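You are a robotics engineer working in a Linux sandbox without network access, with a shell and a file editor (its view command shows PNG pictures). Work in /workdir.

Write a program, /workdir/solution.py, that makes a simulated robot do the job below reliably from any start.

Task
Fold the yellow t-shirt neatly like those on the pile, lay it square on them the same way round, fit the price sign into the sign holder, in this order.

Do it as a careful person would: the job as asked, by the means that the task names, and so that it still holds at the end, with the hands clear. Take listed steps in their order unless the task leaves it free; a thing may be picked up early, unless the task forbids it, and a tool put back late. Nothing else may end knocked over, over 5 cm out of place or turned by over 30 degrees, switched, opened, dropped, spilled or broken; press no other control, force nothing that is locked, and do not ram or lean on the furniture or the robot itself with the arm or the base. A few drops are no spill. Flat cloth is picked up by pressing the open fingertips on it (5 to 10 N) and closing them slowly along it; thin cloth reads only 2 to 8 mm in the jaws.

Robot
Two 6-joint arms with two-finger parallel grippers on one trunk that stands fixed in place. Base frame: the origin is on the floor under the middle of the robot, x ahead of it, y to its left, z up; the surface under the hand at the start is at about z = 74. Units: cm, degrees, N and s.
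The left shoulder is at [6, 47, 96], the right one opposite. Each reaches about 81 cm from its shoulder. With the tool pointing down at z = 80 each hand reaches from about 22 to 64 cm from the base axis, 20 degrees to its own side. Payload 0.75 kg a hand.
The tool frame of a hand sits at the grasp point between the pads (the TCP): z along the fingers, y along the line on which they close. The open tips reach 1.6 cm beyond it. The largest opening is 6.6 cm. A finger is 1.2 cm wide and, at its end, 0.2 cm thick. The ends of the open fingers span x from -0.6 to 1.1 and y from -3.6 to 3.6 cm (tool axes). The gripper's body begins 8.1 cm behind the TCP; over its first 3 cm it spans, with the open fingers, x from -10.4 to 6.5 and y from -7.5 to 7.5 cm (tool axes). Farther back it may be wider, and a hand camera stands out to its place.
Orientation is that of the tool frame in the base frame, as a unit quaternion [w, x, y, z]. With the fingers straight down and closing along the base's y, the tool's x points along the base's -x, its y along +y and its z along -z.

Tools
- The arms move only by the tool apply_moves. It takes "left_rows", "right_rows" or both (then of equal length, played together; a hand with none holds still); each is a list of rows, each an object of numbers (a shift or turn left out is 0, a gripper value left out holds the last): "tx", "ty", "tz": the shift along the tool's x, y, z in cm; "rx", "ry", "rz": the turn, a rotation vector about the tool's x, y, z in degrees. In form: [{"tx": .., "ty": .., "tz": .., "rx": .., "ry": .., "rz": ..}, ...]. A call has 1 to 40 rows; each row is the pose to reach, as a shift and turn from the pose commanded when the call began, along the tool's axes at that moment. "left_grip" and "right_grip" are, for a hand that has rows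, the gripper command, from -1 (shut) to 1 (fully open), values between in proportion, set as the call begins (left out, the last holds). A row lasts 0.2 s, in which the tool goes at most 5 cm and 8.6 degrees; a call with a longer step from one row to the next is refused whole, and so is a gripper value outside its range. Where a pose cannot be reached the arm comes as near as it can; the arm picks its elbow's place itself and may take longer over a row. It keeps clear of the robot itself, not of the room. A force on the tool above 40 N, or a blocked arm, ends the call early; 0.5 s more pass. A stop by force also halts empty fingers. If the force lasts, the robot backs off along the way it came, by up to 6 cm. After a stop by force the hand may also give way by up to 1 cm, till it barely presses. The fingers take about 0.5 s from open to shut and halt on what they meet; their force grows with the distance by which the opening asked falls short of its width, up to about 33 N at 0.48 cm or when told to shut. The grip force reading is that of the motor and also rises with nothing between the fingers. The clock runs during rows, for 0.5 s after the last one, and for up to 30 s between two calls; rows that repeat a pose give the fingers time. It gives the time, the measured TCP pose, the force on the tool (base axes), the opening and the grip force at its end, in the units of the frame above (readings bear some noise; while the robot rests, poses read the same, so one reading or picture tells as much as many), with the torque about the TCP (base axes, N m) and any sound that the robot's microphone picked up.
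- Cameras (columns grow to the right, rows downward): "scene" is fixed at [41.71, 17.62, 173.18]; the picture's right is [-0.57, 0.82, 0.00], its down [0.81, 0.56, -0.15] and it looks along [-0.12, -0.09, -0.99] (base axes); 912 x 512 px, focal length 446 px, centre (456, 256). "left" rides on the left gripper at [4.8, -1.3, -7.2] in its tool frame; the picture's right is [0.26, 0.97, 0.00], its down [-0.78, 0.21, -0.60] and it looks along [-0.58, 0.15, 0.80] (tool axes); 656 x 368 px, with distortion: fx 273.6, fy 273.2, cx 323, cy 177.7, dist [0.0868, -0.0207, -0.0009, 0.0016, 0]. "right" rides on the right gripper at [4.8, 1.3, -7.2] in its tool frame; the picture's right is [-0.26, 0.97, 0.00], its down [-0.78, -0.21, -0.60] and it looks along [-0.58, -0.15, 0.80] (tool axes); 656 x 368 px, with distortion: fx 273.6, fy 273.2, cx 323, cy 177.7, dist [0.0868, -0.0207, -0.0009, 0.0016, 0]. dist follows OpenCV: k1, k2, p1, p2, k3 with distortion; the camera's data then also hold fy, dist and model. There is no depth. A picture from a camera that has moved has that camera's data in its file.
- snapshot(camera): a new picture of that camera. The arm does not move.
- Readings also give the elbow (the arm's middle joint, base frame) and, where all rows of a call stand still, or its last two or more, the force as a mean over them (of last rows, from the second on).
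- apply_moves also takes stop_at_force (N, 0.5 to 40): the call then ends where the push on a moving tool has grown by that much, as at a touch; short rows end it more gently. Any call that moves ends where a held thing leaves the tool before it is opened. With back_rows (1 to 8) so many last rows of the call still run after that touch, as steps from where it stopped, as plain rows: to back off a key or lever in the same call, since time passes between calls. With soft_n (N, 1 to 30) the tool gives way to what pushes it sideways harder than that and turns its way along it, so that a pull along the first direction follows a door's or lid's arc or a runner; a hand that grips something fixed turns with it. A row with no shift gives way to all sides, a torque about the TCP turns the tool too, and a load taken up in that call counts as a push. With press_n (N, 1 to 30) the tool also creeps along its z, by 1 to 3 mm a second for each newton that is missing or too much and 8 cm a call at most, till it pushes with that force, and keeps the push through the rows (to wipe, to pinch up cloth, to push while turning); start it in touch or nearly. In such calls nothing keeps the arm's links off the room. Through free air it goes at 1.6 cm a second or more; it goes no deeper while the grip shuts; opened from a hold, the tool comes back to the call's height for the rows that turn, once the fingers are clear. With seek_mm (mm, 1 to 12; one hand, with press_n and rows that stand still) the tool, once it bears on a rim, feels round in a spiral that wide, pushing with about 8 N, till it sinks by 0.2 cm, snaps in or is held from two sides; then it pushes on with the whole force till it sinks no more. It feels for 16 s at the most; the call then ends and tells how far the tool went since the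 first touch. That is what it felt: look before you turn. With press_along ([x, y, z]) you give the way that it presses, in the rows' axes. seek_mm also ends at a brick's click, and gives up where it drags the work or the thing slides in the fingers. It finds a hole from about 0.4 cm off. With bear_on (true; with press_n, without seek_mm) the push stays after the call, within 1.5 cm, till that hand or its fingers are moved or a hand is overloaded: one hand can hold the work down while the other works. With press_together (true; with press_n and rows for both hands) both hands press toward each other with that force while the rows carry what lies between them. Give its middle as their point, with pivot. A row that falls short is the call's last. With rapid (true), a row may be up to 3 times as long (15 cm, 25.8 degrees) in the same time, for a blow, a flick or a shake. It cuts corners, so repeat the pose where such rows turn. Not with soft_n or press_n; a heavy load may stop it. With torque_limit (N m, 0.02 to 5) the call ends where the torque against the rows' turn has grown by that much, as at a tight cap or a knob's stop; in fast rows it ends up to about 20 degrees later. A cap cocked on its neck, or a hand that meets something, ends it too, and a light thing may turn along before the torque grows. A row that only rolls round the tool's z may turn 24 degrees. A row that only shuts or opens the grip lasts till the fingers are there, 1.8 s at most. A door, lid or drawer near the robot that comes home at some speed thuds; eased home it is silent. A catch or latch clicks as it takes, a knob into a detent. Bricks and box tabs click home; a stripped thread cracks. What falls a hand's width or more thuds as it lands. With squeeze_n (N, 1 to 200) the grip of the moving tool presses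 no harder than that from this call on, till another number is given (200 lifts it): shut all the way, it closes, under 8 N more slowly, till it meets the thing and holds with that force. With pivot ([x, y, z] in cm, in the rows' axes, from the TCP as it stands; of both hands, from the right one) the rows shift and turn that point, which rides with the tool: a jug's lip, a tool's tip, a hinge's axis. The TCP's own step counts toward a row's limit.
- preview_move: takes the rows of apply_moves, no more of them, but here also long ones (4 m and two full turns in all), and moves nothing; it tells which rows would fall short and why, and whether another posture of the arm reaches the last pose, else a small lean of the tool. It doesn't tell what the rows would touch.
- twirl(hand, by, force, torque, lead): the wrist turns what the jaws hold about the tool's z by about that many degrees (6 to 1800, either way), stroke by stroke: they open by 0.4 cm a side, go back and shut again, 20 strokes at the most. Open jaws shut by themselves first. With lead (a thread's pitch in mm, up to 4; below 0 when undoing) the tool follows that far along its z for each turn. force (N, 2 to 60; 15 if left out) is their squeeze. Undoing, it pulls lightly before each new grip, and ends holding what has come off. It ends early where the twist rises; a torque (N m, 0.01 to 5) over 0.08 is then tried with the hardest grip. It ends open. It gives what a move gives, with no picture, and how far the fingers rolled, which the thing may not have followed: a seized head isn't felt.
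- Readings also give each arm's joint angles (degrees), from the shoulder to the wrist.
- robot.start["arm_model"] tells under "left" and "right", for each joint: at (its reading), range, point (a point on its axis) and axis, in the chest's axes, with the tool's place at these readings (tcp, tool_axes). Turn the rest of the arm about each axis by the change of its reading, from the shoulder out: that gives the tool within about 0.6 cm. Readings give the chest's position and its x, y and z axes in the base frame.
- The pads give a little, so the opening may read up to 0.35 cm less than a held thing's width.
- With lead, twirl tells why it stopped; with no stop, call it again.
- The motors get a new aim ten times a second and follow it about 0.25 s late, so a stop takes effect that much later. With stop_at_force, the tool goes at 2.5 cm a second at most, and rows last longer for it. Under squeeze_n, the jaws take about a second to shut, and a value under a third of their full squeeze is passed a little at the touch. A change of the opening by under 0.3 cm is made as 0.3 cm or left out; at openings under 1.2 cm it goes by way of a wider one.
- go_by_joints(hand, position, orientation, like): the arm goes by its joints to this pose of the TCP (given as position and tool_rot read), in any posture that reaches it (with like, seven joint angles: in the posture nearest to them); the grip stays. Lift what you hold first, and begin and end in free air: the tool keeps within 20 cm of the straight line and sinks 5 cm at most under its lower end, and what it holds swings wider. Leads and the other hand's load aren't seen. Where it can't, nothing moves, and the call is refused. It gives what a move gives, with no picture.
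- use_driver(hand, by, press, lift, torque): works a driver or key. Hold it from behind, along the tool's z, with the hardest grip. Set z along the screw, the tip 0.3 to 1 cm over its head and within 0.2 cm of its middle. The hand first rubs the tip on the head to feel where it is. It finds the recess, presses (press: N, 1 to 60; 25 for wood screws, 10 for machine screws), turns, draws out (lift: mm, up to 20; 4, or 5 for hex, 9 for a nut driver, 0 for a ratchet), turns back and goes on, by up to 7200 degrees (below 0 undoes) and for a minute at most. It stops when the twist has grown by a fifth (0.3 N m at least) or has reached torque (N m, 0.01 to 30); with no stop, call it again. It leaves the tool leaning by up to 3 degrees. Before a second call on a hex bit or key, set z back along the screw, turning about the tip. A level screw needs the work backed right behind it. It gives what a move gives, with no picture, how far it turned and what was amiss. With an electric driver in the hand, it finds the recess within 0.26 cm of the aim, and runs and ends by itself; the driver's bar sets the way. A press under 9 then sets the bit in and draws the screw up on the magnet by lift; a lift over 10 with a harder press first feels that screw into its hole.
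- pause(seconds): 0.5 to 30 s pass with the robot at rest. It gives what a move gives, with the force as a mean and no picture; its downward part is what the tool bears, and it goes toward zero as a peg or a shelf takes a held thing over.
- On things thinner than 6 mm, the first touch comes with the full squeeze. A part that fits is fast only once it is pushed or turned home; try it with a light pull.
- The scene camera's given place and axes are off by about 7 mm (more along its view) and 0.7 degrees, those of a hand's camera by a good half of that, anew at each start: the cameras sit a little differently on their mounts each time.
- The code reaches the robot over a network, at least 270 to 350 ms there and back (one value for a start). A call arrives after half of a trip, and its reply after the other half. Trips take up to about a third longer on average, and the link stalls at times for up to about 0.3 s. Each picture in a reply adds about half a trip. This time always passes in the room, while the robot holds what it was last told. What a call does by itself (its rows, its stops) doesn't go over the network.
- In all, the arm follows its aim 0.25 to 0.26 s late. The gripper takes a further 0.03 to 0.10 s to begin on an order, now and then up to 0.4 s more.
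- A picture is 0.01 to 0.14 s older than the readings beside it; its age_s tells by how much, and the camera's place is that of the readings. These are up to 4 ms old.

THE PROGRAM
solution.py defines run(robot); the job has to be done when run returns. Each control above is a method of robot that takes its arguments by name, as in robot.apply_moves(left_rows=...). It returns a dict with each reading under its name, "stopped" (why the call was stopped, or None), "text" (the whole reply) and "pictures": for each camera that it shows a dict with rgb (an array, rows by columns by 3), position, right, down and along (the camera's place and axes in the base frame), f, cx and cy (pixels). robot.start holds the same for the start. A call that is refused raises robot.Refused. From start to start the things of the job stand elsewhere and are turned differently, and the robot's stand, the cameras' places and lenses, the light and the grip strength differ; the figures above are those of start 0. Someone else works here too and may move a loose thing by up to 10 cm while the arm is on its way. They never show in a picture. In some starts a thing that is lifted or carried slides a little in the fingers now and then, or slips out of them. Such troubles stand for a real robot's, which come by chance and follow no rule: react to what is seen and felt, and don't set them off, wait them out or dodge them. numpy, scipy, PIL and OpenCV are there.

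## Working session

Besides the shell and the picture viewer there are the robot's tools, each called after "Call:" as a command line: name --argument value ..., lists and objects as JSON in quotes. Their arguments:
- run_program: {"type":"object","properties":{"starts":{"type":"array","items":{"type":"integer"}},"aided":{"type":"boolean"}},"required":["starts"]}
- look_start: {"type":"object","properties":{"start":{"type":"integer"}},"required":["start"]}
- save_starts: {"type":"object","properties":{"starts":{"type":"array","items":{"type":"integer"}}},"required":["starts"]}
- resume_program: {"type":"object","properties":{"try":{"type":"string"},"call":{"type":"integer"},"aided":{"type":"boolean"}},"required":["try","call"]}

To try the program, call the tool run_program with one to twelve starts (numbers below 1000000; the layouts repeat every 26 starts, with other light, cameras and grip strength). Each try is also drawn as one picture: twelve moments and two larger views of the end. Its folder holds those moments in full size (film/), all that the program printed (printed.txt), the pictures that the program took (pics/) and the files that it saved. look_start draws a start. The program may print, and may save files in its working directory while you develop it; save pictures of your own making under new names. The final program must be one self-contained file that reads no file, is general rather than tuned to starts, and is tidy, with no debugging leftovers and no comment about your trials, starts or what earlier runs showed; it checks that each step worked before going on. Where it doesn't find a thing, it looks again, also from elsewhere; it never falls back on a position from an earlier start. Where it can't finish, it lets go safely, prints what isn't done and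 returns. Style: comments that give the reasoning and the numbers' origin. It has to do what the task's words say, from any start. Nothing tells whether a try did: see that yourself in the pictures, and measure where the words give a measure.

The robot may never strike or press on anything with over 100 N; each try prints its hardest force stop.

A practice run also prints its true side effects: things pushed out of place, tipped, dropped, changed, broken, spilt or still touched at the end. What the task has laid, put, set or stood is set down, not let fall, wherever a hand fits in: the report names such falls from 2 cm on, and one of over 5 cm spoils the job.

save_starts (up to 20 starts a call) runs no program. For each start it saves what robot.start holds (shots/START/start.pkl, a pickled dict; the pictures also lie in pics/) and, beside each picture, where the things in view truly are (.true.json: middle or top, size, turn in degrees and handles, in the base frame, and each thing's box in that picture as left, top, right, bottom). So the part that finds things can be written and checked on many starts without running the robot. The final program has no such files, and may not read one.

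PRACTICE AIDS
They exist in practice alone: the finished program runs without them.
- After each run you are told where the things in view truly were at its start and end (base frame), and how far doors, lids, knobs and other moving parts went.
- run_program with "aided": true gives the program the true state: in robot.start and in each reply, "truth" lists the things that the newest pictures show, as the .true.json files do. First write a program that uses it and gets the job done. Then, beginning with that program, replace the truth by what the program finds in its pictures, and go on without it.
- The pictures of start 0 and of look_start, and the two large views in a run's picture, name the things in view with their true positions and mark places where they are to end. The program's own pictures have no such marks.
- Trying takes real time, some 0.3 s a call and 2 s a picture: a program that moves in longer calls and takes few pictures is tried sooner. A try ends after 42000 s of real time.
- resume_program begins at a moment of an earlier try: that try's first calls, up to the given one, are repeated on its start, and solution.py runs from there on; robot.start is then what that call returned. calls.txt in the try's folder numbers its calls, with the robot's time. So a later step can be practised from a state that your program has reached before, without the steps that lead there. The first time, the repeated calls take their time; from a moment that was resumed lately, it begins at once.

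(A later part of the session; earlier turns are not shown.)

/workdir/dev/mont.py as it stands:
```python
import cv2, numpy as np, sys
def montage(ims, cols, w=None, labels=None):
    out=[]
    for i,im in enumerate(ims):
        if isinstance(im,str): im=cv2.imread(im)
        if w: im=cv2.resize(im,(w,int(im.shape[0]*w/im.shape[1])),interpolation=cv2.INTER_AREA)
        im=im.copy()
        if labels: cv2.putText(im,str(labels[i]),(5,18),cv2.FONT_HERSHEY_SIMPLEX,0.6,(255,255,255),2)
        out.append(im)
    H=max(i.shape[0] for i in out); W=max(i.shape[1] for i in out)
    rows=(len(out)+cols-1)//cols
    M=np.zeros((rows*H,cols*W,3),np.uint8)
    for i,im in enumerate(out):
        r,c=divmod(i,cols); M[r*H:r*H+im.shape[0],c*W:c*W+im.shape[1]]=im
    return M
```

Call:
run_program --starts '[309,314,322,323,324,325,326,327,328,329,330,331]' --aided true

```text
start 309: the program ran to its end; ended at 480 s after 271 calls; force stops 0; side effects: none; picture: runs/057_start309/film.png
truly, at the start (base frame, cm): yellow t-shirt middle [57.9, 29.6, 77.2], its own corners (two of the hem, then the upper outer ends) [[49.6, 29.2, 74.2], [56.7, 30.1, 74.2], [61.4, 18.7, 74.1], [53.1, 37.7, 74.1]], the middle of its top edge [65.3, 26.2, 74.5], 19% lying open; price sign middle [46.4, -18.3, 76.5], turned -68.0 degrees; sign holder top [43.5, -9.0, 74.6], turned -90.0 degrees
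truly, at the end (base frame, cm): yellow t-shirt middle [62.1, -8.3, 79.4], its own corners (two of the hem, then the upper outer ends) [[68.1, -9.4, 79.1], [72.9, -18.0, 78.0], [64.3, -5.6, 79.6], [66.1, -9.7, 78.9]], the middle of its top edge [73.1, -11.0, 78.7], 28% lying open; price sign middle [43.4, -9.1, 77.1], turned -90.0 degrees; lacquer tin middle [50.5, -56.0, 77.1], turned 0.0 degrees; lacquer tin middle [52.0, -46.0, 77.1], turned 0.0 degrees
Done: the t-shirt lies folded on the pile, and the price sign is in its holder.

start 314: the program ran to its end; ended at 427 s after 237 calls; force stops 0; side effects: none; picture: runs/057_start314/film.png
truly, at the start (base frame, cm): yellow t-shirt middle [53.9, 14.6, 77.2], its own corners (two of the hem, then the upper outer ends) [[45.9, 12.1, 74.2], [52.5, 14.8, 74.2], [60.0, 5.0, 74.1], [47.2, 21.2, 74.1]], the middle of its top edge [61.9, 13.2, 74.5], 19% lying open; price sign middle [37.7, -30.6, 76.5], turned -76.0 degrees; sign holder top [33.5, -19.0, 74.6], turned -90.0 degrees; folded yellow t-shirt middle [55.6, -19.7, 77.1], turned -88.0 degrees; folded yellow t-shirt middle [55.5, -19.4, 75.0], turned -91.0 degrees
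truly, at the end (base frame, cm): yellow t-shirt middle [54.1, -17.6, 79.8], its own corners (two of the hem, then the upper outer ends) [[62.1, -19.8, 78.3], [64.8, -21.0, 78.3], [58.5, -12.4, 79.8], [53.4, -19.8, 78.6]], the middle of its top edge [64.3, -17.9, 78.7], 25% lying open; price sign middle [33.4, -19.0, 77.1], turned -90.0 degrees; sign holder top [33.5, -19.0, 74.6], turned -90.0 degrees; lacquer tin middle [40.5, -66.0, 77.1], turned 0.0 degrees; lacquer tin middle [42.0, -56.0, 77.1], turned 0.0 degrees; lacquer tin middle [41.0, -46.0, 77.1], turned 0.0 degrees; striped napkin middle [45.9, 51.3, 76.5], its own corners [[38.1, 52.8, 74.1], [42.0, 45.0, 74.2], [41.5, 42.2, 74.1], [56.1, 55.6, 75.0]], 19% lying open
Done: the t-shirt lies folded on the pile, and the price sign is in its holder.

start 322: the program ran to its end; ended at 412 s after 216 calls; force stops 0; side effects: none; picture: runs/057_start322/film.png
truly, at the start (base frame, cm): yellow t-shirt middle [62.5, 32.0, 77.2], its own corners (two of the hem, then the upper outer ends) [[54.5, 29.6, 74.2], [61.1, 32.2, 74.2], [68.5, 22.3, 74.1], [55.9, 38.7, 74.1]], the middle of its top edge [70.5, 30.5, 74.5], 19% lying open; price sign middle [38.0, -10.9, 76.5], turned -93.0 degrees; sign holder top [38.5, -4.0, 74.6], turned -90.0 degrees; folded yellow t-shirt middle [55.5, -2.1, 77.1], turned -68.0 degrees; folded yellow t-shirt middle [55.2, -1.8, 75.0], turned -70.0 degrees; lacquer tin middle [46.0, -31.0, 77.1], turned 0.0 degrees; lacquer tin middle [47.0, -41.0, 77.1], turned 0.0 degrees
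truly, at the end (base frame, cm): yellow t-shirt middle [53.4, -3.0, 79.8], its own corners (two of the hem, then the upper outer ends) [[61.6, -4.0, 78.3], [64.1, -1.9, 78.3], [54.5, 2.0, 79.0], [54.0, -2.0, 78.2]], the middle of its top edge [63.0, 2.0, 78.5], 25% lying open; price sign middle [38.5, -3.9, 77.1], turned -89.0 degrees; sign holder top [38.5, -4.0, 74.6], turned -90.0 degrees; lacquer tin middle [45.5, -51.0, 77.1], turned 0.0 degrees; striped napkin middle [50.9, 66.3, 76.5], its own corners [[43.0, 67.8, 74.1], [47.0, 60.0, 74.2], [46.5, 57.3, 74.1], [61.0, 70.6, 75.0]], 19% lying open; lacquer tin middle [47.0, -41.0, 77.1], turned 0.0 degrees
Done: the t-shirt lies folded on the pile, and the price sign is in its holder.

start 323: the program ran to its end; ended at 385 s after 212 calls; force stops 0; side effects: none; picture: runs/057_start323/film.png
truly, at the start (base frame, cm): yellow t-shirt middle [52.9, 33.3, 77.2], its own corners (two of the hem, then the upper outer ends) [[45.1, 30.4, 74.2], [51.6, 33.5, 74.2], [59.6, 24.1, 74.1], [45.9, 39.5, 74.1]], the middle of its top edge [61.0, 32.4, 74.5], 19% lying open; price sign middle [38.1, -16.8, 76.5], turned -93.0 degrees; sign holder top [38.5, -4.0, 74.6], turned -90.0 degrees; folded yellow t-shirt middle [57.9, -4.1, 77.1], turned -88.0 degrees; folded yellow t-shirt middle [57.7, -3.7, 75.0], turned -91.0 degrees; lacquer tin middle [46.0, -31.0, 77.1], turned 0.0 degrees; lacquer tin middle [47.0, -41.0, 77.1], turned 0.0 degrees
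truly, at the end (base frame, cm): yellow t-shirt middle [54.4, -5.2, 79.8], its own corners (two of the hem, then the upper outer ends) [[62.7, -6.1, 78.3], [64.2, -8.2, 78.3], [56.8, -1.5, 80.2], [55.3, -7.6, 78.8]], the middle of its top edge [65.6, -4.3, 78.6], 25% lying open; price sign middle [38.5, -4.0, 77.1], turned -90.0 degrees; sign holder top [38.5, -4.0, 74.6], turned -90.0 degrees; lacquer tin middle [45.5, -51.0, 77.1], turned 0.0 degrees; striped napkin middle [50.9, 66.3, 76.5], its own corners [[43.1, 67.8, 74.1], [47.1, 60.0, 74.2], [46.5, 57.2, 74.1], [61.1, 70.6, 75.0]], 19% lying open; lacquer tin middle [47.0, -41.0, 77.1], turned 0.0 degrees
Done: the t-shirt lies folded on the pile, and the price sign is in its holder.

start 324: the program ran to its end; ended at 494 s after 261 calls; force stops 0; side effects: none; picture: runs/057_start324/film.png
truly, at the start (base frame, cm): yellow t-shirt middle [57.2, 28.2, 77.2], its own corners (two of the hem, then the upper outer ends) [[49.0, 27.2, 74.2], [56.0, 28.6, 74.2], [61.5, 17.6, 74.1], [51.9, 35.9, 74.1]], the middle of its top edge [64.8, 25.3, 74.5], 19% lying open; price sign middle [41.8, -19.0, 76.5], turned -71.0 degrees; sign holder top [33.5, -9.0, 74.6], turned -90.0 degrees; lacquer tin middle [41.0, -36.0, 77.1], turned 0.0 degrees; folded yellow t-shirt middle [62.5, -2.7, 77.1], turned -68.0 degrees; folded yellow t-shirt middle [62.2, -2.5, 75.0], turned -70.0 degrees
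truly, at the end (base frame, cm): yellow t-shirt middle [60.8, -4.0, 79.4], its own corners (two of the hem, then the upper outer ends) [[69.7, -0.7, 78.3], [71.8, -5.8, 78.4], [61.5, -0.9, 79.0], [61.7, -6.9, 78.9]], the middle of its top edge [70.2, -1.1, 79.5], 28% lying open; price sign middle [33.4, -9.1, 77.1], turned -88.0 degrees; lacquer tin middle [40.5, -56.0, 77.1], turned 0.0 degrees; striped napkin middle [45.9, 61.3, 76.5], its own corners [[38.1, 62.8, 74.1], [42.0, 55.0, 74.2], [41.5, 52.2, 74.1], [56.1, 65.6, 75.0]], 19% lying open; lacquer tin middle [42.0, -46.0, 77.1], turned 0.0 degrees; lacquer tin middle [41.0, -36.0, 77.1], turned 0.0 degrees
Done: the t-shirt lies folded on the pile, and the price sign is in its holder.

start 325: the program ran to its end; ended at 481 s after 260 calls; force stops 0; side effects: none; picture: runs/057_start325/film.png
truly, at the start (base frame, cm): yellow t-shirt middle [61.2, 29.7, 77.2], its own corners (two of the hem, then the upper outer ends) [[52.8, 30.2, 74.2], [60.0, 30.4, 74.2], [63.5, 18.6, 74.1], [57.3, 38.2, 74.1]], the middle of its top edge [68.2, 25.6, 74.5], 19% lying open; price sign middle [45.5, -14.4, 76.5], turned -102.0 degrees; sign holder top [38.5, -4.0, 74.6], turned -90.0 degrees; lacquer tin middle [46.0, -31.0, 77.1], turned 0.0 degrees; folded yellow t-shirt middle [59.1, 3.4, 77.1], turned -116.0 degrees; folded yellow t-shirt middle [59.0, 4.3, 75.0], turned -119.0 degrees; lacquer tin middle [47.0, -41.0, 77.1], turned 0.0 degrees
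truly, at the end (base frame, cm): yellow t-shirt middle [59.8, 3.9, 79.4], its own corners (two of the hem, then the upper outer ends) [[69.5, 1.6, 78.3], [66.5, -5.3, 78.4], [62.5, 7.0, 79.1], [61.3, -0.5, 78.3]], the middle of its top edge [68.6, -1.3, 78.8], 29% lying open; price sign middle [38.5, -3.9, 77.1], turned -91.0 degrees; sign holder top [38.5, -4.0, 74.6], turned -90.0 degrees; lacquer tin middle [45.5, -51.0, 77.1], turned 0.0 degrees; striped napkin middle [50.9, 66.3, 76.5], its own corners [[43.0, 67.8, 74.1], [47.0, 60.0, 74.2], [46.5, 57.3, 74.1], [61.0, 70.6, 75.0]], 19% lying open; lacquer tin middle [47.0, -41.0, 77.1], turned 0.0 degrees
Done: the t-shirt lies folded on the pile, and the price sign is in its holder.

start 326: the program ran to its end; ended at 417 s after 225 calls; force stops 0; side effects: none; picture: runs/057_start326/film.png
truly, at the start (base frame, cm): yellow t-shirt middle [52.5, 30.1, 77.2], its own corners (two of the hem, then the upper outer ends) [[44.3, 31.9, 74.2], [51.4, 30.9, 74.2], [53.0, 18.7, 74.1], [50.0, 39.1, 74.1]], the middle of its top edge [58.7, 24.8, 74.5], 19% lying open; price sign middle [39.0, -18.4, 76.5], turned -115.0 degrees; sign holder top [38.5, -4.0, 74.6], turned -90.0 degrees; folded yellow t-shirt middle [59.0, -2.6, 77.1], turned -99.0 degrees; lacquer tin middle [46.0, -31.0, 77.1], turned 0.0 degrees; folded yellow t-shirt middle [58.8, -2.8, 75.0], turned -101.0 degrees
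truly, at the end (base frame, cm): yellow t-shirt middle [57.3, -2.2, 79.7], its own corners (two of the hem, then the upper outer ends) [[67.0, -4.5, 78.3], [67.2, -4.4, 78.5], [60.2, 2.5, 80.4], [60.5, -4.3, 78.2]], the middle of its top edge [67.8, -3.5, 78.8], 26% lying open; price sign middle [38.5, -3.9, 77.1], turned -90.0 degrees; lacquer tin middle [45.5, -51.0, 77.1], turned 0.0 degrees; striped napkin middle [50.9, 66.3, 76.5], its own corners [[43.0, 67.8, 74.1], [47.0, 60.0, 74.2], [46.5, 57.3, 74.1], [61.0, 70.6, 75.0]], 19% lying open; lacquer tin middle [47.0, -41.0, 77.1], turned 0.0 degrees
Done: the t-shirt lies folded on the pile, and the price sign is in its holder.

start 327: the program ran to its end; ended at 522 s after 283 calls; force stops 0; side effects: none; picture: runs/057_start327/film.png
truly, at the start (base frame, cm): yellow t-shirt middle [53.2, 30.0, 77.2], its own corners (two of the hem, then the upper outer ends) [[45.1, 32.1, 74.2], [52.2, 30.9, 74.2], [53.3, 18.6, 74.1], [51.0, 39.1, 74.1]], the middle of its top edge [59.3, 24.6, 74.5], 19% lying open; price sign middle [52.0, -11.2, 76.5], turned -58.0 degrees; sign holder top [38.5, 1.0, 74.6], turned -90.0 degrees; lacquer tin middle [45.5, -46.0, 77.1], turned 0.0 degrees; lacquer tin middle [47.0, -36.0, 77.1], turned 0.0 degrees; folded yellow t-shirt middle [68.3, 7.6, 77.1], turned -113.0 degrees; folded yellow t-shirt middle [68.1, 8.5, 75.0], turned -116.0 degrees
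truly, at the end (base frame, cm): yellow t-shirt middle [64.1, 7.1, 79.4], its own corners (two of the hem, then the upper outer ends) [[74.8, 6.8, 78.3], [72.5, -0.1, 78.3], [65.7, 9.9, 79.6], [63.6, 6.6, 79.2]], the middle of its top edge [74.0, 5.0, 79.0], 29% lying open; price sign middle [38.5, 1.0, 77.1], turned -91.0 degrees; sign holder top [38.5, 1.0, 74.6], turned -90.0 degrees; lacquer tin middle [45.5, -46.0, 77.1], turned 0.0 degrees; striped napkin middle [50.9, 71.3, 76.5], its own corners [[43.1, 72.8, 74.1], [47.1, 65.0, 74.2], [46.5, 62.2, 74.1], [61.1, 75.6, 75.0]], 19% lying open; lacquer tin middle [47.0, -36.0, 77.1], turned 0.0 degrees
Done: the t-shirt lies folded on the pile, and the price sign is in its holder.

start 328: the program ran to its end; ended at 381 s after 211 calls; force stops 0; side effects: none; picture: runs/057_start328/film.png
truly, at the start (base frame, cm): yellow t-shirt middle [57.1, 33.7, 77.2], its own corners (two of the hem, then the upper outer ends) [[49.6, 30.0, 74.2], [55.8, 33.7, 74.2], [64.6, 25.2, 74.1], [49.5, 39.1, 74.1]], the middle of its top edge [65.2, 33.5, 74.5], 19% lying open; price sign middle [32.4, -7.5, 76.5], turned -120.0 degrees; sign holder top [33.5, 1.0, 74.6], turned -90.0 degrees; folded yellow t-shirt middle [56.0, -2.8, 77.1], turned -91.0 degrees; folded yellow t-shirt middle [55.9, -2.7, 75.0], turned -94.0 degrees; lacquer tin middle [41.0, -26.0, 77.1], turned 0.0 degrees; lacquer tin middle [42.0, -36.0, 77.1], turned 0.0 degrees
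truly, at the end (base frame, cm): yellow t-shirt middle [54.5, -5.8, 79.4], its own corners (two of the hem, then the upper outer ends) [[65.3, -3.1, 78.3], [65.2, -11.8, 78.3], [56.2, -2.1, 79.1], [57.7, -9.2, 78.3]], the middle of its top edge [64.7, -6.3, 78.8], 28% lying open; price sign middle [33.4, 1.1, 77.1], turned -90.0 degrees; sign holder top [33.5, 1.0, 74.6], turned -90.0 degrees; lacquer tin middle [40.5, -46.0, 77.1], turned 0.0 degrees; striped napkin middle [45.9, 71.3, 76.5], its own corners [[38.1, 72.8, 74.1], [42.1, 65.0, 74.2], [41.5, 62.2, 74.1], [56.1, 75.6, 75.0]], 19% lying open; lacquer tin middle [42.0, -36.0, 77.1], turned 0.0 degrees
Done: the t-shirt lies folded on the pile, and the price sign is in its holder.

start 329: the program ran to its end; ended at 491 s after 266 calls; force stops 0; side effects: none; picture: runs/057_start329/film.png
truly, at the start (base frame, cm): yellow t-shirt middle [64.7, 35.3, 77.2], its own corners (two of the hem, then the upper outer ends) [[57.7, 30.7, 74.2], [63.3, 35.1, 74.2], [73.1, 27.6, 74.1], [56.5, 39.8, 74.1]], the middle of its top edge [72.8, 36.0, 74.5], 19% lying open; price sign middle [47.5, -8.1, 76.5], turned -71.0 degrees; sign holder top [43.5, -4.0, 74.6], turned -90.0 degrees; lacquer tin middle [50.5, -51.0, 77.1], turned 0.0 degrees; lacquer tin middle [52.0, -41.0, 77.1], turned 0.0 degrees; lacquer tin middle [51.0, -31.0, 77.1], turned 0.0 degrees
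truly, at the end (base frame, cm): yellow t-shirt middle [61.8, -5.0, 79.7], its own corners (two of the hem, then the upper outer ends) [[68.5, -9.2, 78.3], [71.2, -11.1, 78.3], [65.2, -2.6, 79.2], [61.7, -8.6, 78.2]], the middle of its top edge [72.3, -8.1, 78.6], 26% lying open; price sign middle [43.4, -4.0, 77.1], turned -91.0 degrees; sign holder top [43.5, -4.0, 74.6], turned -90.0 degrees; lacquer tin middle [50.5, -51.0, 77.1], turned 0.0 degrees; striped napkin middle [55.9, 66.3, 76.5], its own corners [[48.0, 67.8, 74.1], [52.0, 60.0, 74.2], [51.5, 57.3, 74.1], [66.0, 70.6, 75.0]], 19% lying open; lacquer tin middle [52.0, -41.0, 77.1], turned 0.0 degrees
Done: the t-shirt lies folded on the pile, and the price sign is in its holder.

start 330: the program ran to its end; ended at 520 s after 272 calls; force stops 0; side effects: none; picture: runs/057_start330/film.png
truly, at the start (base frame, cm): yellow t-shirt middle [56.0, 39.6, 77.2], its own corners (two of the hem, then the upper outer ends) [[47.8, 38.0, 74.2], [54.7, 40.0, 74.2], [61.0, 29.4, 74.1], [50.0, 46.9, 74.1]], the middle of its top edge [63.8, 37.3, 74.5], 19% lying open; price sign middle [50.3, -12.3, 76.5], turned -67.0 degrees; sign holder top [43.5, 1.0, 74.6], turned -90.0 degrees; lacquer tin middle [50.5, -46.0, 77.1], turned 0.0 degrees; lacquer tin middle [52.0, -36.0, 77.1], turned 0.0 degrees
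truly, at the end (base frame, cm): yellow t-shirt middle [65.5, 5.0, 79.3], its own corners (two of the hem, then the upper outer ends) [[77.2, 5.9, 78.3], [75.1, -3.9, 78.1], [67.2, 7.9, 79.1], [67.3, 2.2, 78.2]], the middle of its top edge [75.0, 2.1, 78.8], 30% lying open; price sign middle [43.6, 1.1, 77.1], turned -91.0 degrees; sign holder top [43.5, 1.0, 74.6], turned -90.0 degrees; lacquer tin middle [50.5, -46.0, 77.1], turned 0.0 degrees; striped napkin middle [55.9, 71.3, 76.5], its own corners [[48.1, 72.8, 74.1], [52.1, 65.0, 74.2], [51.5, 62.2, 74.1], [66.1, 75.6, 75.0]], 19% lying open
Done: the t-shirt lies folded on the pile, and the price sign is in its holder.

start 331: the program ran to its end; ended at 389 s after 216 calls; force stops 0; side effects: none; picture: runs/057_start331/film.png
truly, at the start (base frame, cm): yellow t-shirt middle [60.5, 17.1, 77.2], its own corners (two of the hem, then the upper outer ends) [[52.3, 16.2, 74.2], [59.3, 17.6, 74.2], [64.7, 6.5, 74.1], [55.3, 24.9, 74.1]], the middle of its top edge [68.1, 14.2, 74.5], 19% lying open; price sign middle [34.6, -15.6, 76.5], turned -66.0 degrees; sign holder top [38.5, -14.0, 74.6], turned -90.0 degrees; folded yellow t-shirt middle [57.4, -16.0, 77.1], turned -83.0 degrees; folded yellow t-shirt middle [57.5, -15.3, 75.0], turned -86.0 degrees; lacquer tin middle [46.0, -41.0, 77.1], turned 0.0 degrees
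truly, at the end (base frame, cm): yellow t-shirt middle [54.7, -14.3, 79.5], its own corners (two of the hem, then the upper outer ends) [[63.4, -14.5, 78.3], [66.4, -21.0, 78.2], [54.9, -10.7, 79.8], [55.4, -17.2, 79.0]], the middle of its top edge [65.1, -14.6, 78.9], 27% lying open; price sign middle [38.5, -13.9, 77.1], turned -90.0 degrees; lacquer tin middle [45.5, -61.0, 77.1], turned 0.0 degrees; lacquer tin middle [47.0, -51.0, 77.1], turned 0.0 degrees; striped napkin middle [50.9, 56.6, 76.2], its own corners [[43.0, 57.8, 74.1], [47.0, 50.0, 74.2], [47.2, 46.8, 74.1], [59.9, 60.1, 75.3]], 21% lying open; lacquer tin middle [46.0, -41.0, 77.1], turned 0.0 degrees
Done: the t-shirt lies folded on the pile, and the price sign is in its holder.
```

```bash
cd /workdir; rm -rf /tmp/src_057; cp -r src /tmp/src_057; python3 dev/rr.py 057; for d in runs/057_*; do echo -n "$d: "; grep -hE "^HEM" $d/log.txt | awk '{printf "(%s %s %s) ",$2,$3,$4}'; grep -cE "^GRIP" $d/log.txt | tr '\n' ' '; grep -hE "^(PACKET|STATE squared)" $d/log.txt | cut -c1-50 | tr '\n' ' '; grep -h ^TIPS $d/log.txt | tail -1; done; python3 dev/pk.py 057 "309 314 322 323 324 325 326 327 328 329 330 331" "^STATE laid" 11 4
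```

```text
057_start309 23 [-1.0, 0.8, -0.4, 20.8, 19.6, 10.0, -0.5, -0.3, 0.3, -1.8, 81.9] [[-10.1, -8.0], [10.8, -8.2], [8.2, 11.3], [-13.0, 8.1]] [18.9, 22.9, 2.1]
057_start314 23 [-1.1, 0.3, -1.4, 21.5, 16.0, 8.0, 0.2, -0.6, 0.2, -1.1, 82.3] [[-10.8, -6.8], [10.7, -7.4], [8.7, 8.5], [-12.9, 6.9]] [18.9, 22.9, 2.1]
057_start322 23 [-0.8, 0.2, 0.3, 20.0, 15.7, 8.5, 1.0, 0.1, 0.1, 1.3, 83.0] [[-9.7, -7.3], [10.3, -7.2], [7.8, 8.4], [-11.6, 6.7]] [18.9, 22.9, 2.1]
057_start323 23 [-0.4, 1.2, -1.3, 20.6, 15.6, 9.9, 0.1, -0.3, 0.5, -1.6, 82.2] [[-10.2, -5.9], [10.4, -6.4], [9.3, 9.1], [-11.1, 8.1]] [18.9, 22.9, 2.1]
057_start324 23 [-0.9, 0.7, -2.6, 20.1, 17.9, 8.2, 0.4, -0.3, 0.6, -1.3, 81.5] [[-10.2, -7.3], [9.8, -8.2], [9.3, 9.6], [-12.4, 8.6]] [18.9, 22.9, 2.1]
057_start325 23 [-0.4, 0.4, 0.3, 20.4, 17.5, 8.9, -1.1, -0.5, 0.2, -2.6, 81.8] [[-9.8, -8.2], [10.6, -8.1], [9.4, 9.4], [-11.7, 8.5]] [18.9, 22.9, 2.1]
057_start326 23 [-0.9, -0.2, 0.8, 20.9, 18.2, 8.7, -0.8, 0.3, 0.1, -1.0, 82.5] [[-10.7, -8.9], [10.3, -8.6], [7.1, 9.4], [-10.4, 7.1]] [18.9, 22.9, 2.1]
057_start327 23 [0.2, 0.0, 9.6, 21.2, 16.1, 8.8, -0.1, 0.0, -0.1, -0.8, 81.8] [[-9.0, -10.1], [11.9, -6.6], [10.1, 9.4], [-12.3, 7.5]] [18.9, 22.9, 2.1]
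057_start328 23 [-0.6, -0.1, -2.3, 19.6, 18.7, 9.3, -0.4, -0.5, -0.1, -0.0, 81.7] [[-10.4, -8.3], [9.2, -9.1], [10.1, 9.6], [-11.4, 7.3]] [18.9, 22.9, 2.1]
057_start329 23 [-0.6, 0.7, -0.4, 19.9, 15.4, 8.9, 0.2, 0.1, 0.3, -2.9, 82.4] [[-10.0, -7.1], [9.9, -7.3], [9.3, 8.1], [-11.4, 8.9]] [18.9, 22.9, 2.1]
057_start330 23 [0.6, -0.3, -2.8, 19.9, 20.1, 9.8, -0.6, -0.1, 0.1, -0.9, 81.7] [[-9.5, -9.4], [10.4, -10.4], [11.5, 9.7], [-10.1, 8.8]] [18.9, 22.9, 2.1]
057_start331 23 [-0.2, -0.5, 1.2, 18.4, 18.3, 9.0, -0.0, -0.4, 0.0, -1.6, 81.6] [[-8.2, -9.6], [10.2, -9.2], [9.3, 9.1], [-12.1, 7.8]] [18.9, 22.9, 2.1]
mid x y, turn, len, wid, neck x y, pile est x y h, top
[-0.6  0.2 -0.4 20.2 17.7  8.9 -0.1 -0.3  0.2 -1.2 81.8]
[0.5 0.5 3.1 0.8 1.6 0.6 0.6 0.3 0.2 1.1 0.4]
runs/057_start309: (30.81 0.0 0.4) 8 PACKET [0.16 0.16] -0.23 0.6269915 TIPS 0.6 1.1
runs/057_start314: (28.06 2.62 0.26) 7 PACKET [-0.71 -0.24] 0.73 0.69776595 TIPS 0.3 1.2
runs/057_start322: (38.19 5.0 0.26) 7 PACKET [-0.52  0.54] -0.18 0.689576 TIPS 0.9 2.1
runs/057_start323: (32.75 4.31 0.27) 6 PACKET [0.86 0.25] 0.02 0.71878403 TIPS 0.2 1.1
runs/057_start324: (40.62 5.06 0.35) 6 PACKET [-0.48  0.32] 0.59 0.7124736 TIPS 1.4 1.5
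runs/057_start325: (43.31 4.94 0.41) 6 PACKET [-0.16 -0.9 ] -2.75 0.708793 TIPS 0.6 1.2
runs/057_start326: (35.94 5.69 0.31) 7 PACKET [-0.35 -1.29] -1.08 0.77536595 TIPS 0.8 1.5
runs/057_start327: (33.69 6.19 0.35) 7 PACKET [-0.37 -0.88] 2.2 0.5142798 TIPS 0.4 1.0
runs/057_start328: (47.38 7.31 0.33) 6 PACKET [ 0.08 -0.17] 1.45 0.6944537 TIPS 0.3 1.4
runs/057_start329: (35.88 3.38 0.26) 6 PACKET [-0.77  0.13] 0.31 0.69267625 TIPS 0.6 1.4
runs/057_start330: (46.25 10.44 0.41) 6 PACKET [ 0.74 -0.38] 0.4 0.67613125 TIPS 0.8 0.7
runs/057_start331: (38.69 3.0 0.36) 6 PACKET [-1.   -0.34] 3.53 0.6397383 TIPS 0.4 1.6
```

View /workdir/view/a.jpg

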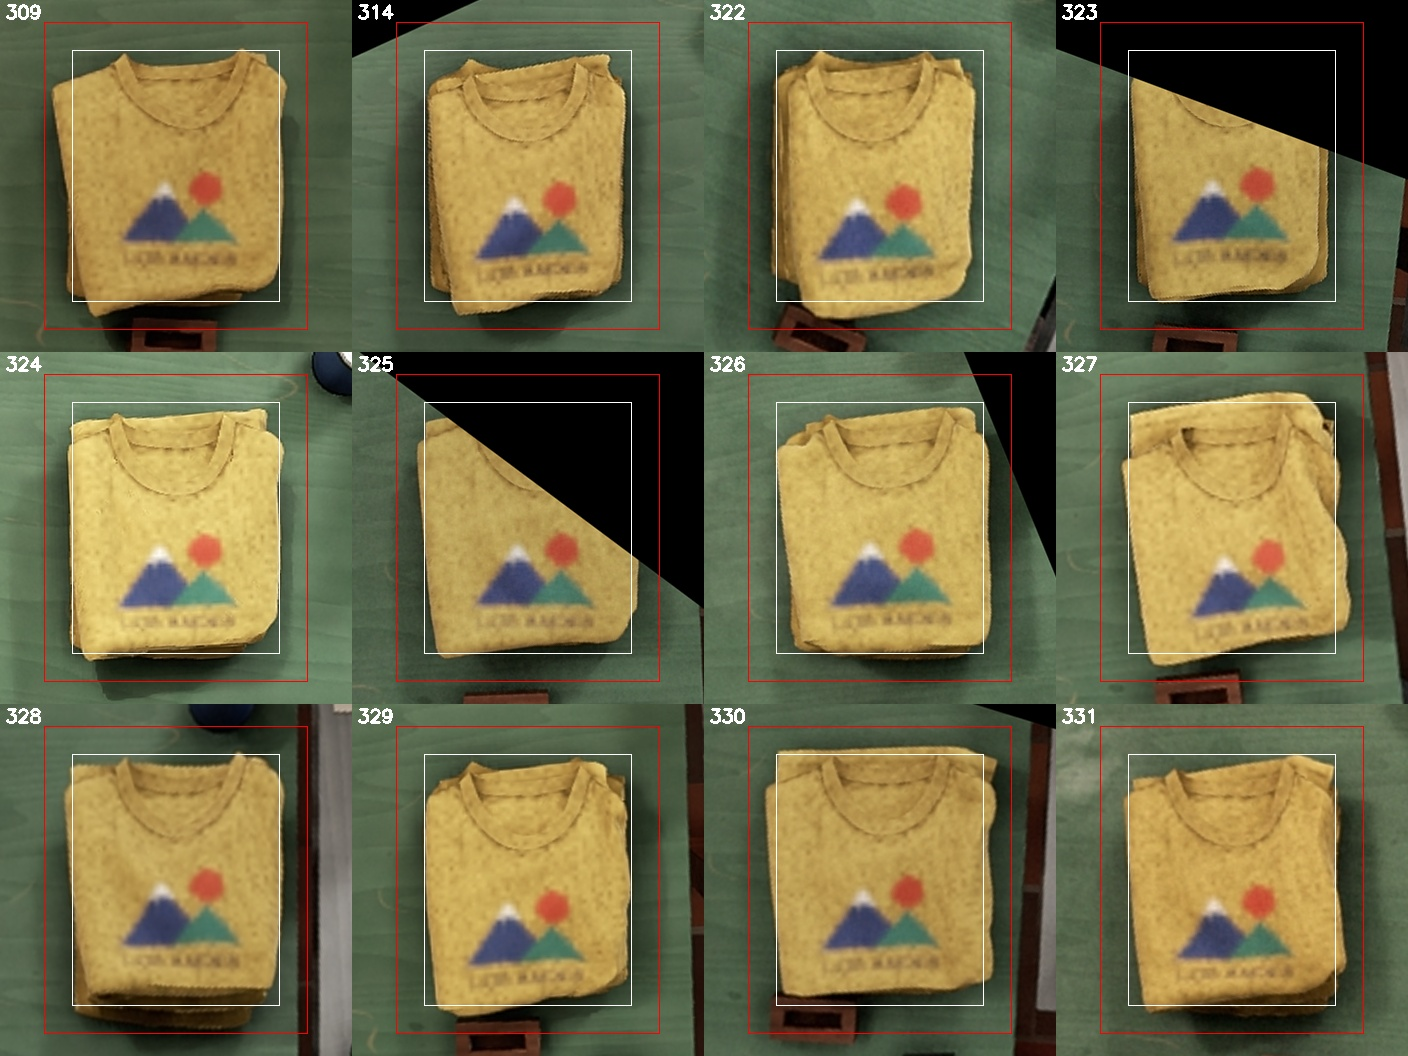

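```bash
cd /workdir && grep -h "^STATE laid" runs/057_start322/log.txt runs/057_start330/log.txt; cat dev/rr.py; for d in runs/057_* runs/053_*; do echo -n "${d:5}: "; grep -hE "^GRIP" $d/log.txt | sed -E 's/GRIP (.)[a-z]* .*\(([0-9.]+), [0-9.]+\)\]/\1\2/' | tr '\n' ' '; echo; done
```

```text
STATE laid {'name': 'yellow t-shirt', 'centre': [53.3, -3.0, 79.8], 'corners': [[49.2, -12.5, 80.0], [67.7, -4.9, 78.3], [59.6, 8.6, 78.5], [42.2, -0.2, 80.6]], 'top_z': 83.0, 'own_corners': [[61.6, -4.0, 78.3], [64.1, -1.9, 78.3], [54.5, 2.0, 79.0], [54.0, -2.0, 78.2]], 'lies_open': 0.25, 'neck': [63.0, 2.0, 78.5]}
STATE laid {'name': 'yellow t-shirt', 'centre': [58.0, -5.4, 79.3], 'corners': [[49.3, -15.4, 79.6], [69.2, -15.0, 78.1], [68.9, 5.1, 78.4], [47.4, 2.7, 80.6]], 'top_z': 81.7, 'own_corners': [[68.8, -1.0, 78.3], [69.8, -10.9, 78.1], [58.8, -2.1, 79.1], [60.5, -7.4, 78.2]], 'lies_open': 0.3, 'neck': [67.9, -5.3, 78.8]}
"""rr.py runs: true rectangle of the laid packet in the frame of the true pile top"""
import sys,pickle,ast; sys.path.insert(0,'/workdir/dev')
from pk import *
R=[]
for r in sys.argv[1:]:
  for d in sorted(glob.glob(f'/workdir/runs/{r}_start*')):
    lines=open(d+'/log.txt').read().split('\n')
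    try: P=pile_of(lines); i=next(i for i,l in enumerate(lines) if l.startswith('STATE laid'))
    except StopIteration: continue
    t=ast.literal_eval(lines[i][11:]); S=pickle.load(open(d+'/snaps.pkl','rb')); n=int([l for l in lines[:i] if l.startswith('  snap')][-1].split()[1])
    ps=[(s['n'],s['truth']['folded yellow t-shirt']) for s in S if s['n']<=n and 'folded yellow t-shirt' in s['truth']][-1]
    top=max(ps[1],key=lambda q:q['centre'][2]); T=Place(at(np.array(top['centre']),0),top['yaw']+90)
    c=T.to_own(np.array(t['corners']))[:,:2]; c=c[np.argsort(np.arctan2(c[:,1],c[:,0]))]
    e=c[1]-c[0]; w=np.linalg.norm(c[2]-c[1]); row=[*c.mean(0),np.degrees(np.arctan2(e[1],e[0])),np.linalg.norm(e),w,*T.to_own(np.array(t['neck']))[:2],*T.to_own(P.origin)[:2],P.heading-T.heading,t['top_z']]
    print(d[-12:],n-ps[0],np.round(row,1).tolist(),c.round(1).tolist(),top.get('size')); R.append(row)
print('mid x y, turn, len, wid, neck x y, pile est x y h, top'); print(np.median(R,0).round(1)); print(np.std(R,0).round(1))
057_start309: l0.24 r0.24 l0.18 r0.29 l0.18 l0.29 r0.4 l0.35 
057_start314: l0.29 r0.24 l0.12 r0.26 l0.29 r0.26 l0.29 
057_start322: l0.18 r0.27 l0.22 r0.29 l0.35 r0.26 l0.37 
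057_start323: l0.23 r0.27 l0.31 r0.31 r0.31 l0.31 
057_start324: l0.23 r0.17 l0.29 r0.33 r0.36 l0.33 
057_start325: l0.19 r0.29 l0.36 r0.29 r0.41 l0.31 
057_start326: l0.22 r0.22 l0.14 r0.31 l0.31 r0.31 l0.5 
057_start327: l0.26 r0.2 l0.29 r0.32 r0.38 l0.2 l0.35 
057_start328: l0.26 r0.26 l0.3 r0.3 r0.33 l0.3 
057_start329: l0.29 r0.26 l0.34 r0.34 r0.26 l0.36 
057_start330: l0.32 r0.25 l0.27 r0.31 r0.41 l0.32 
057_start331: l0.32 r0.23 l0.34 r0.33 r0.38 l0.34 
053_start210: l0.21 r0.24 l0.24 r0.28 l0.32 r0.35 l0.35 r0.28 r0.38 l0.38 
053_start212: l0.35 l0.23 r0.32 l0.37 r0.28 r0.32 l0.3 
053_start231: l0.23 r0.23 l0.19 r0.3 l0.19 l0.27 r0.34 l0.34 r0.34 r0.42 
053_start233: l0.23 l0.15 r0.27 l0.3 r0.23 r0.34 l0.3 
053_start235: l0.3 r0.26 l0.32 r0.3 r0.38 l0.31 
053_start242: l0.31 r0.2 l0.31 r0.31 r0.29 l0.31 
053_start244: l0.29 r0.25 l0.41 r0.28 r0.41 l0.29 
053_start246: l0.26 r0.2 l0.28 r0.25 r0.3 l0.34 
053_start249: l0.36 r0.24 
053_start302: l0.27 r0.24 l0.33 r0.0 r0.0 r0.24 r0.33 l0.42 
053_start304: l0.33 r0.27 l0.2 r0.24 l0.3 r0.38 l0.36 
053_start305: l0.14 r0.19 l0.19 r0.32 l0.31 r0.31 l0.26 
```

```bash
cd /workdir && python3 - <<'E'
import cv2,numpy as np
L=[]
for n in (322,323,314,329,327,330):
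    im=cv2.imread(f'runs/057_start{n}/film.png'); L.append(im[620:980,:])
cv2.imwrite('view/a.jpg',np.vstack(L[:4]))
E
```

```text
(no output)
```

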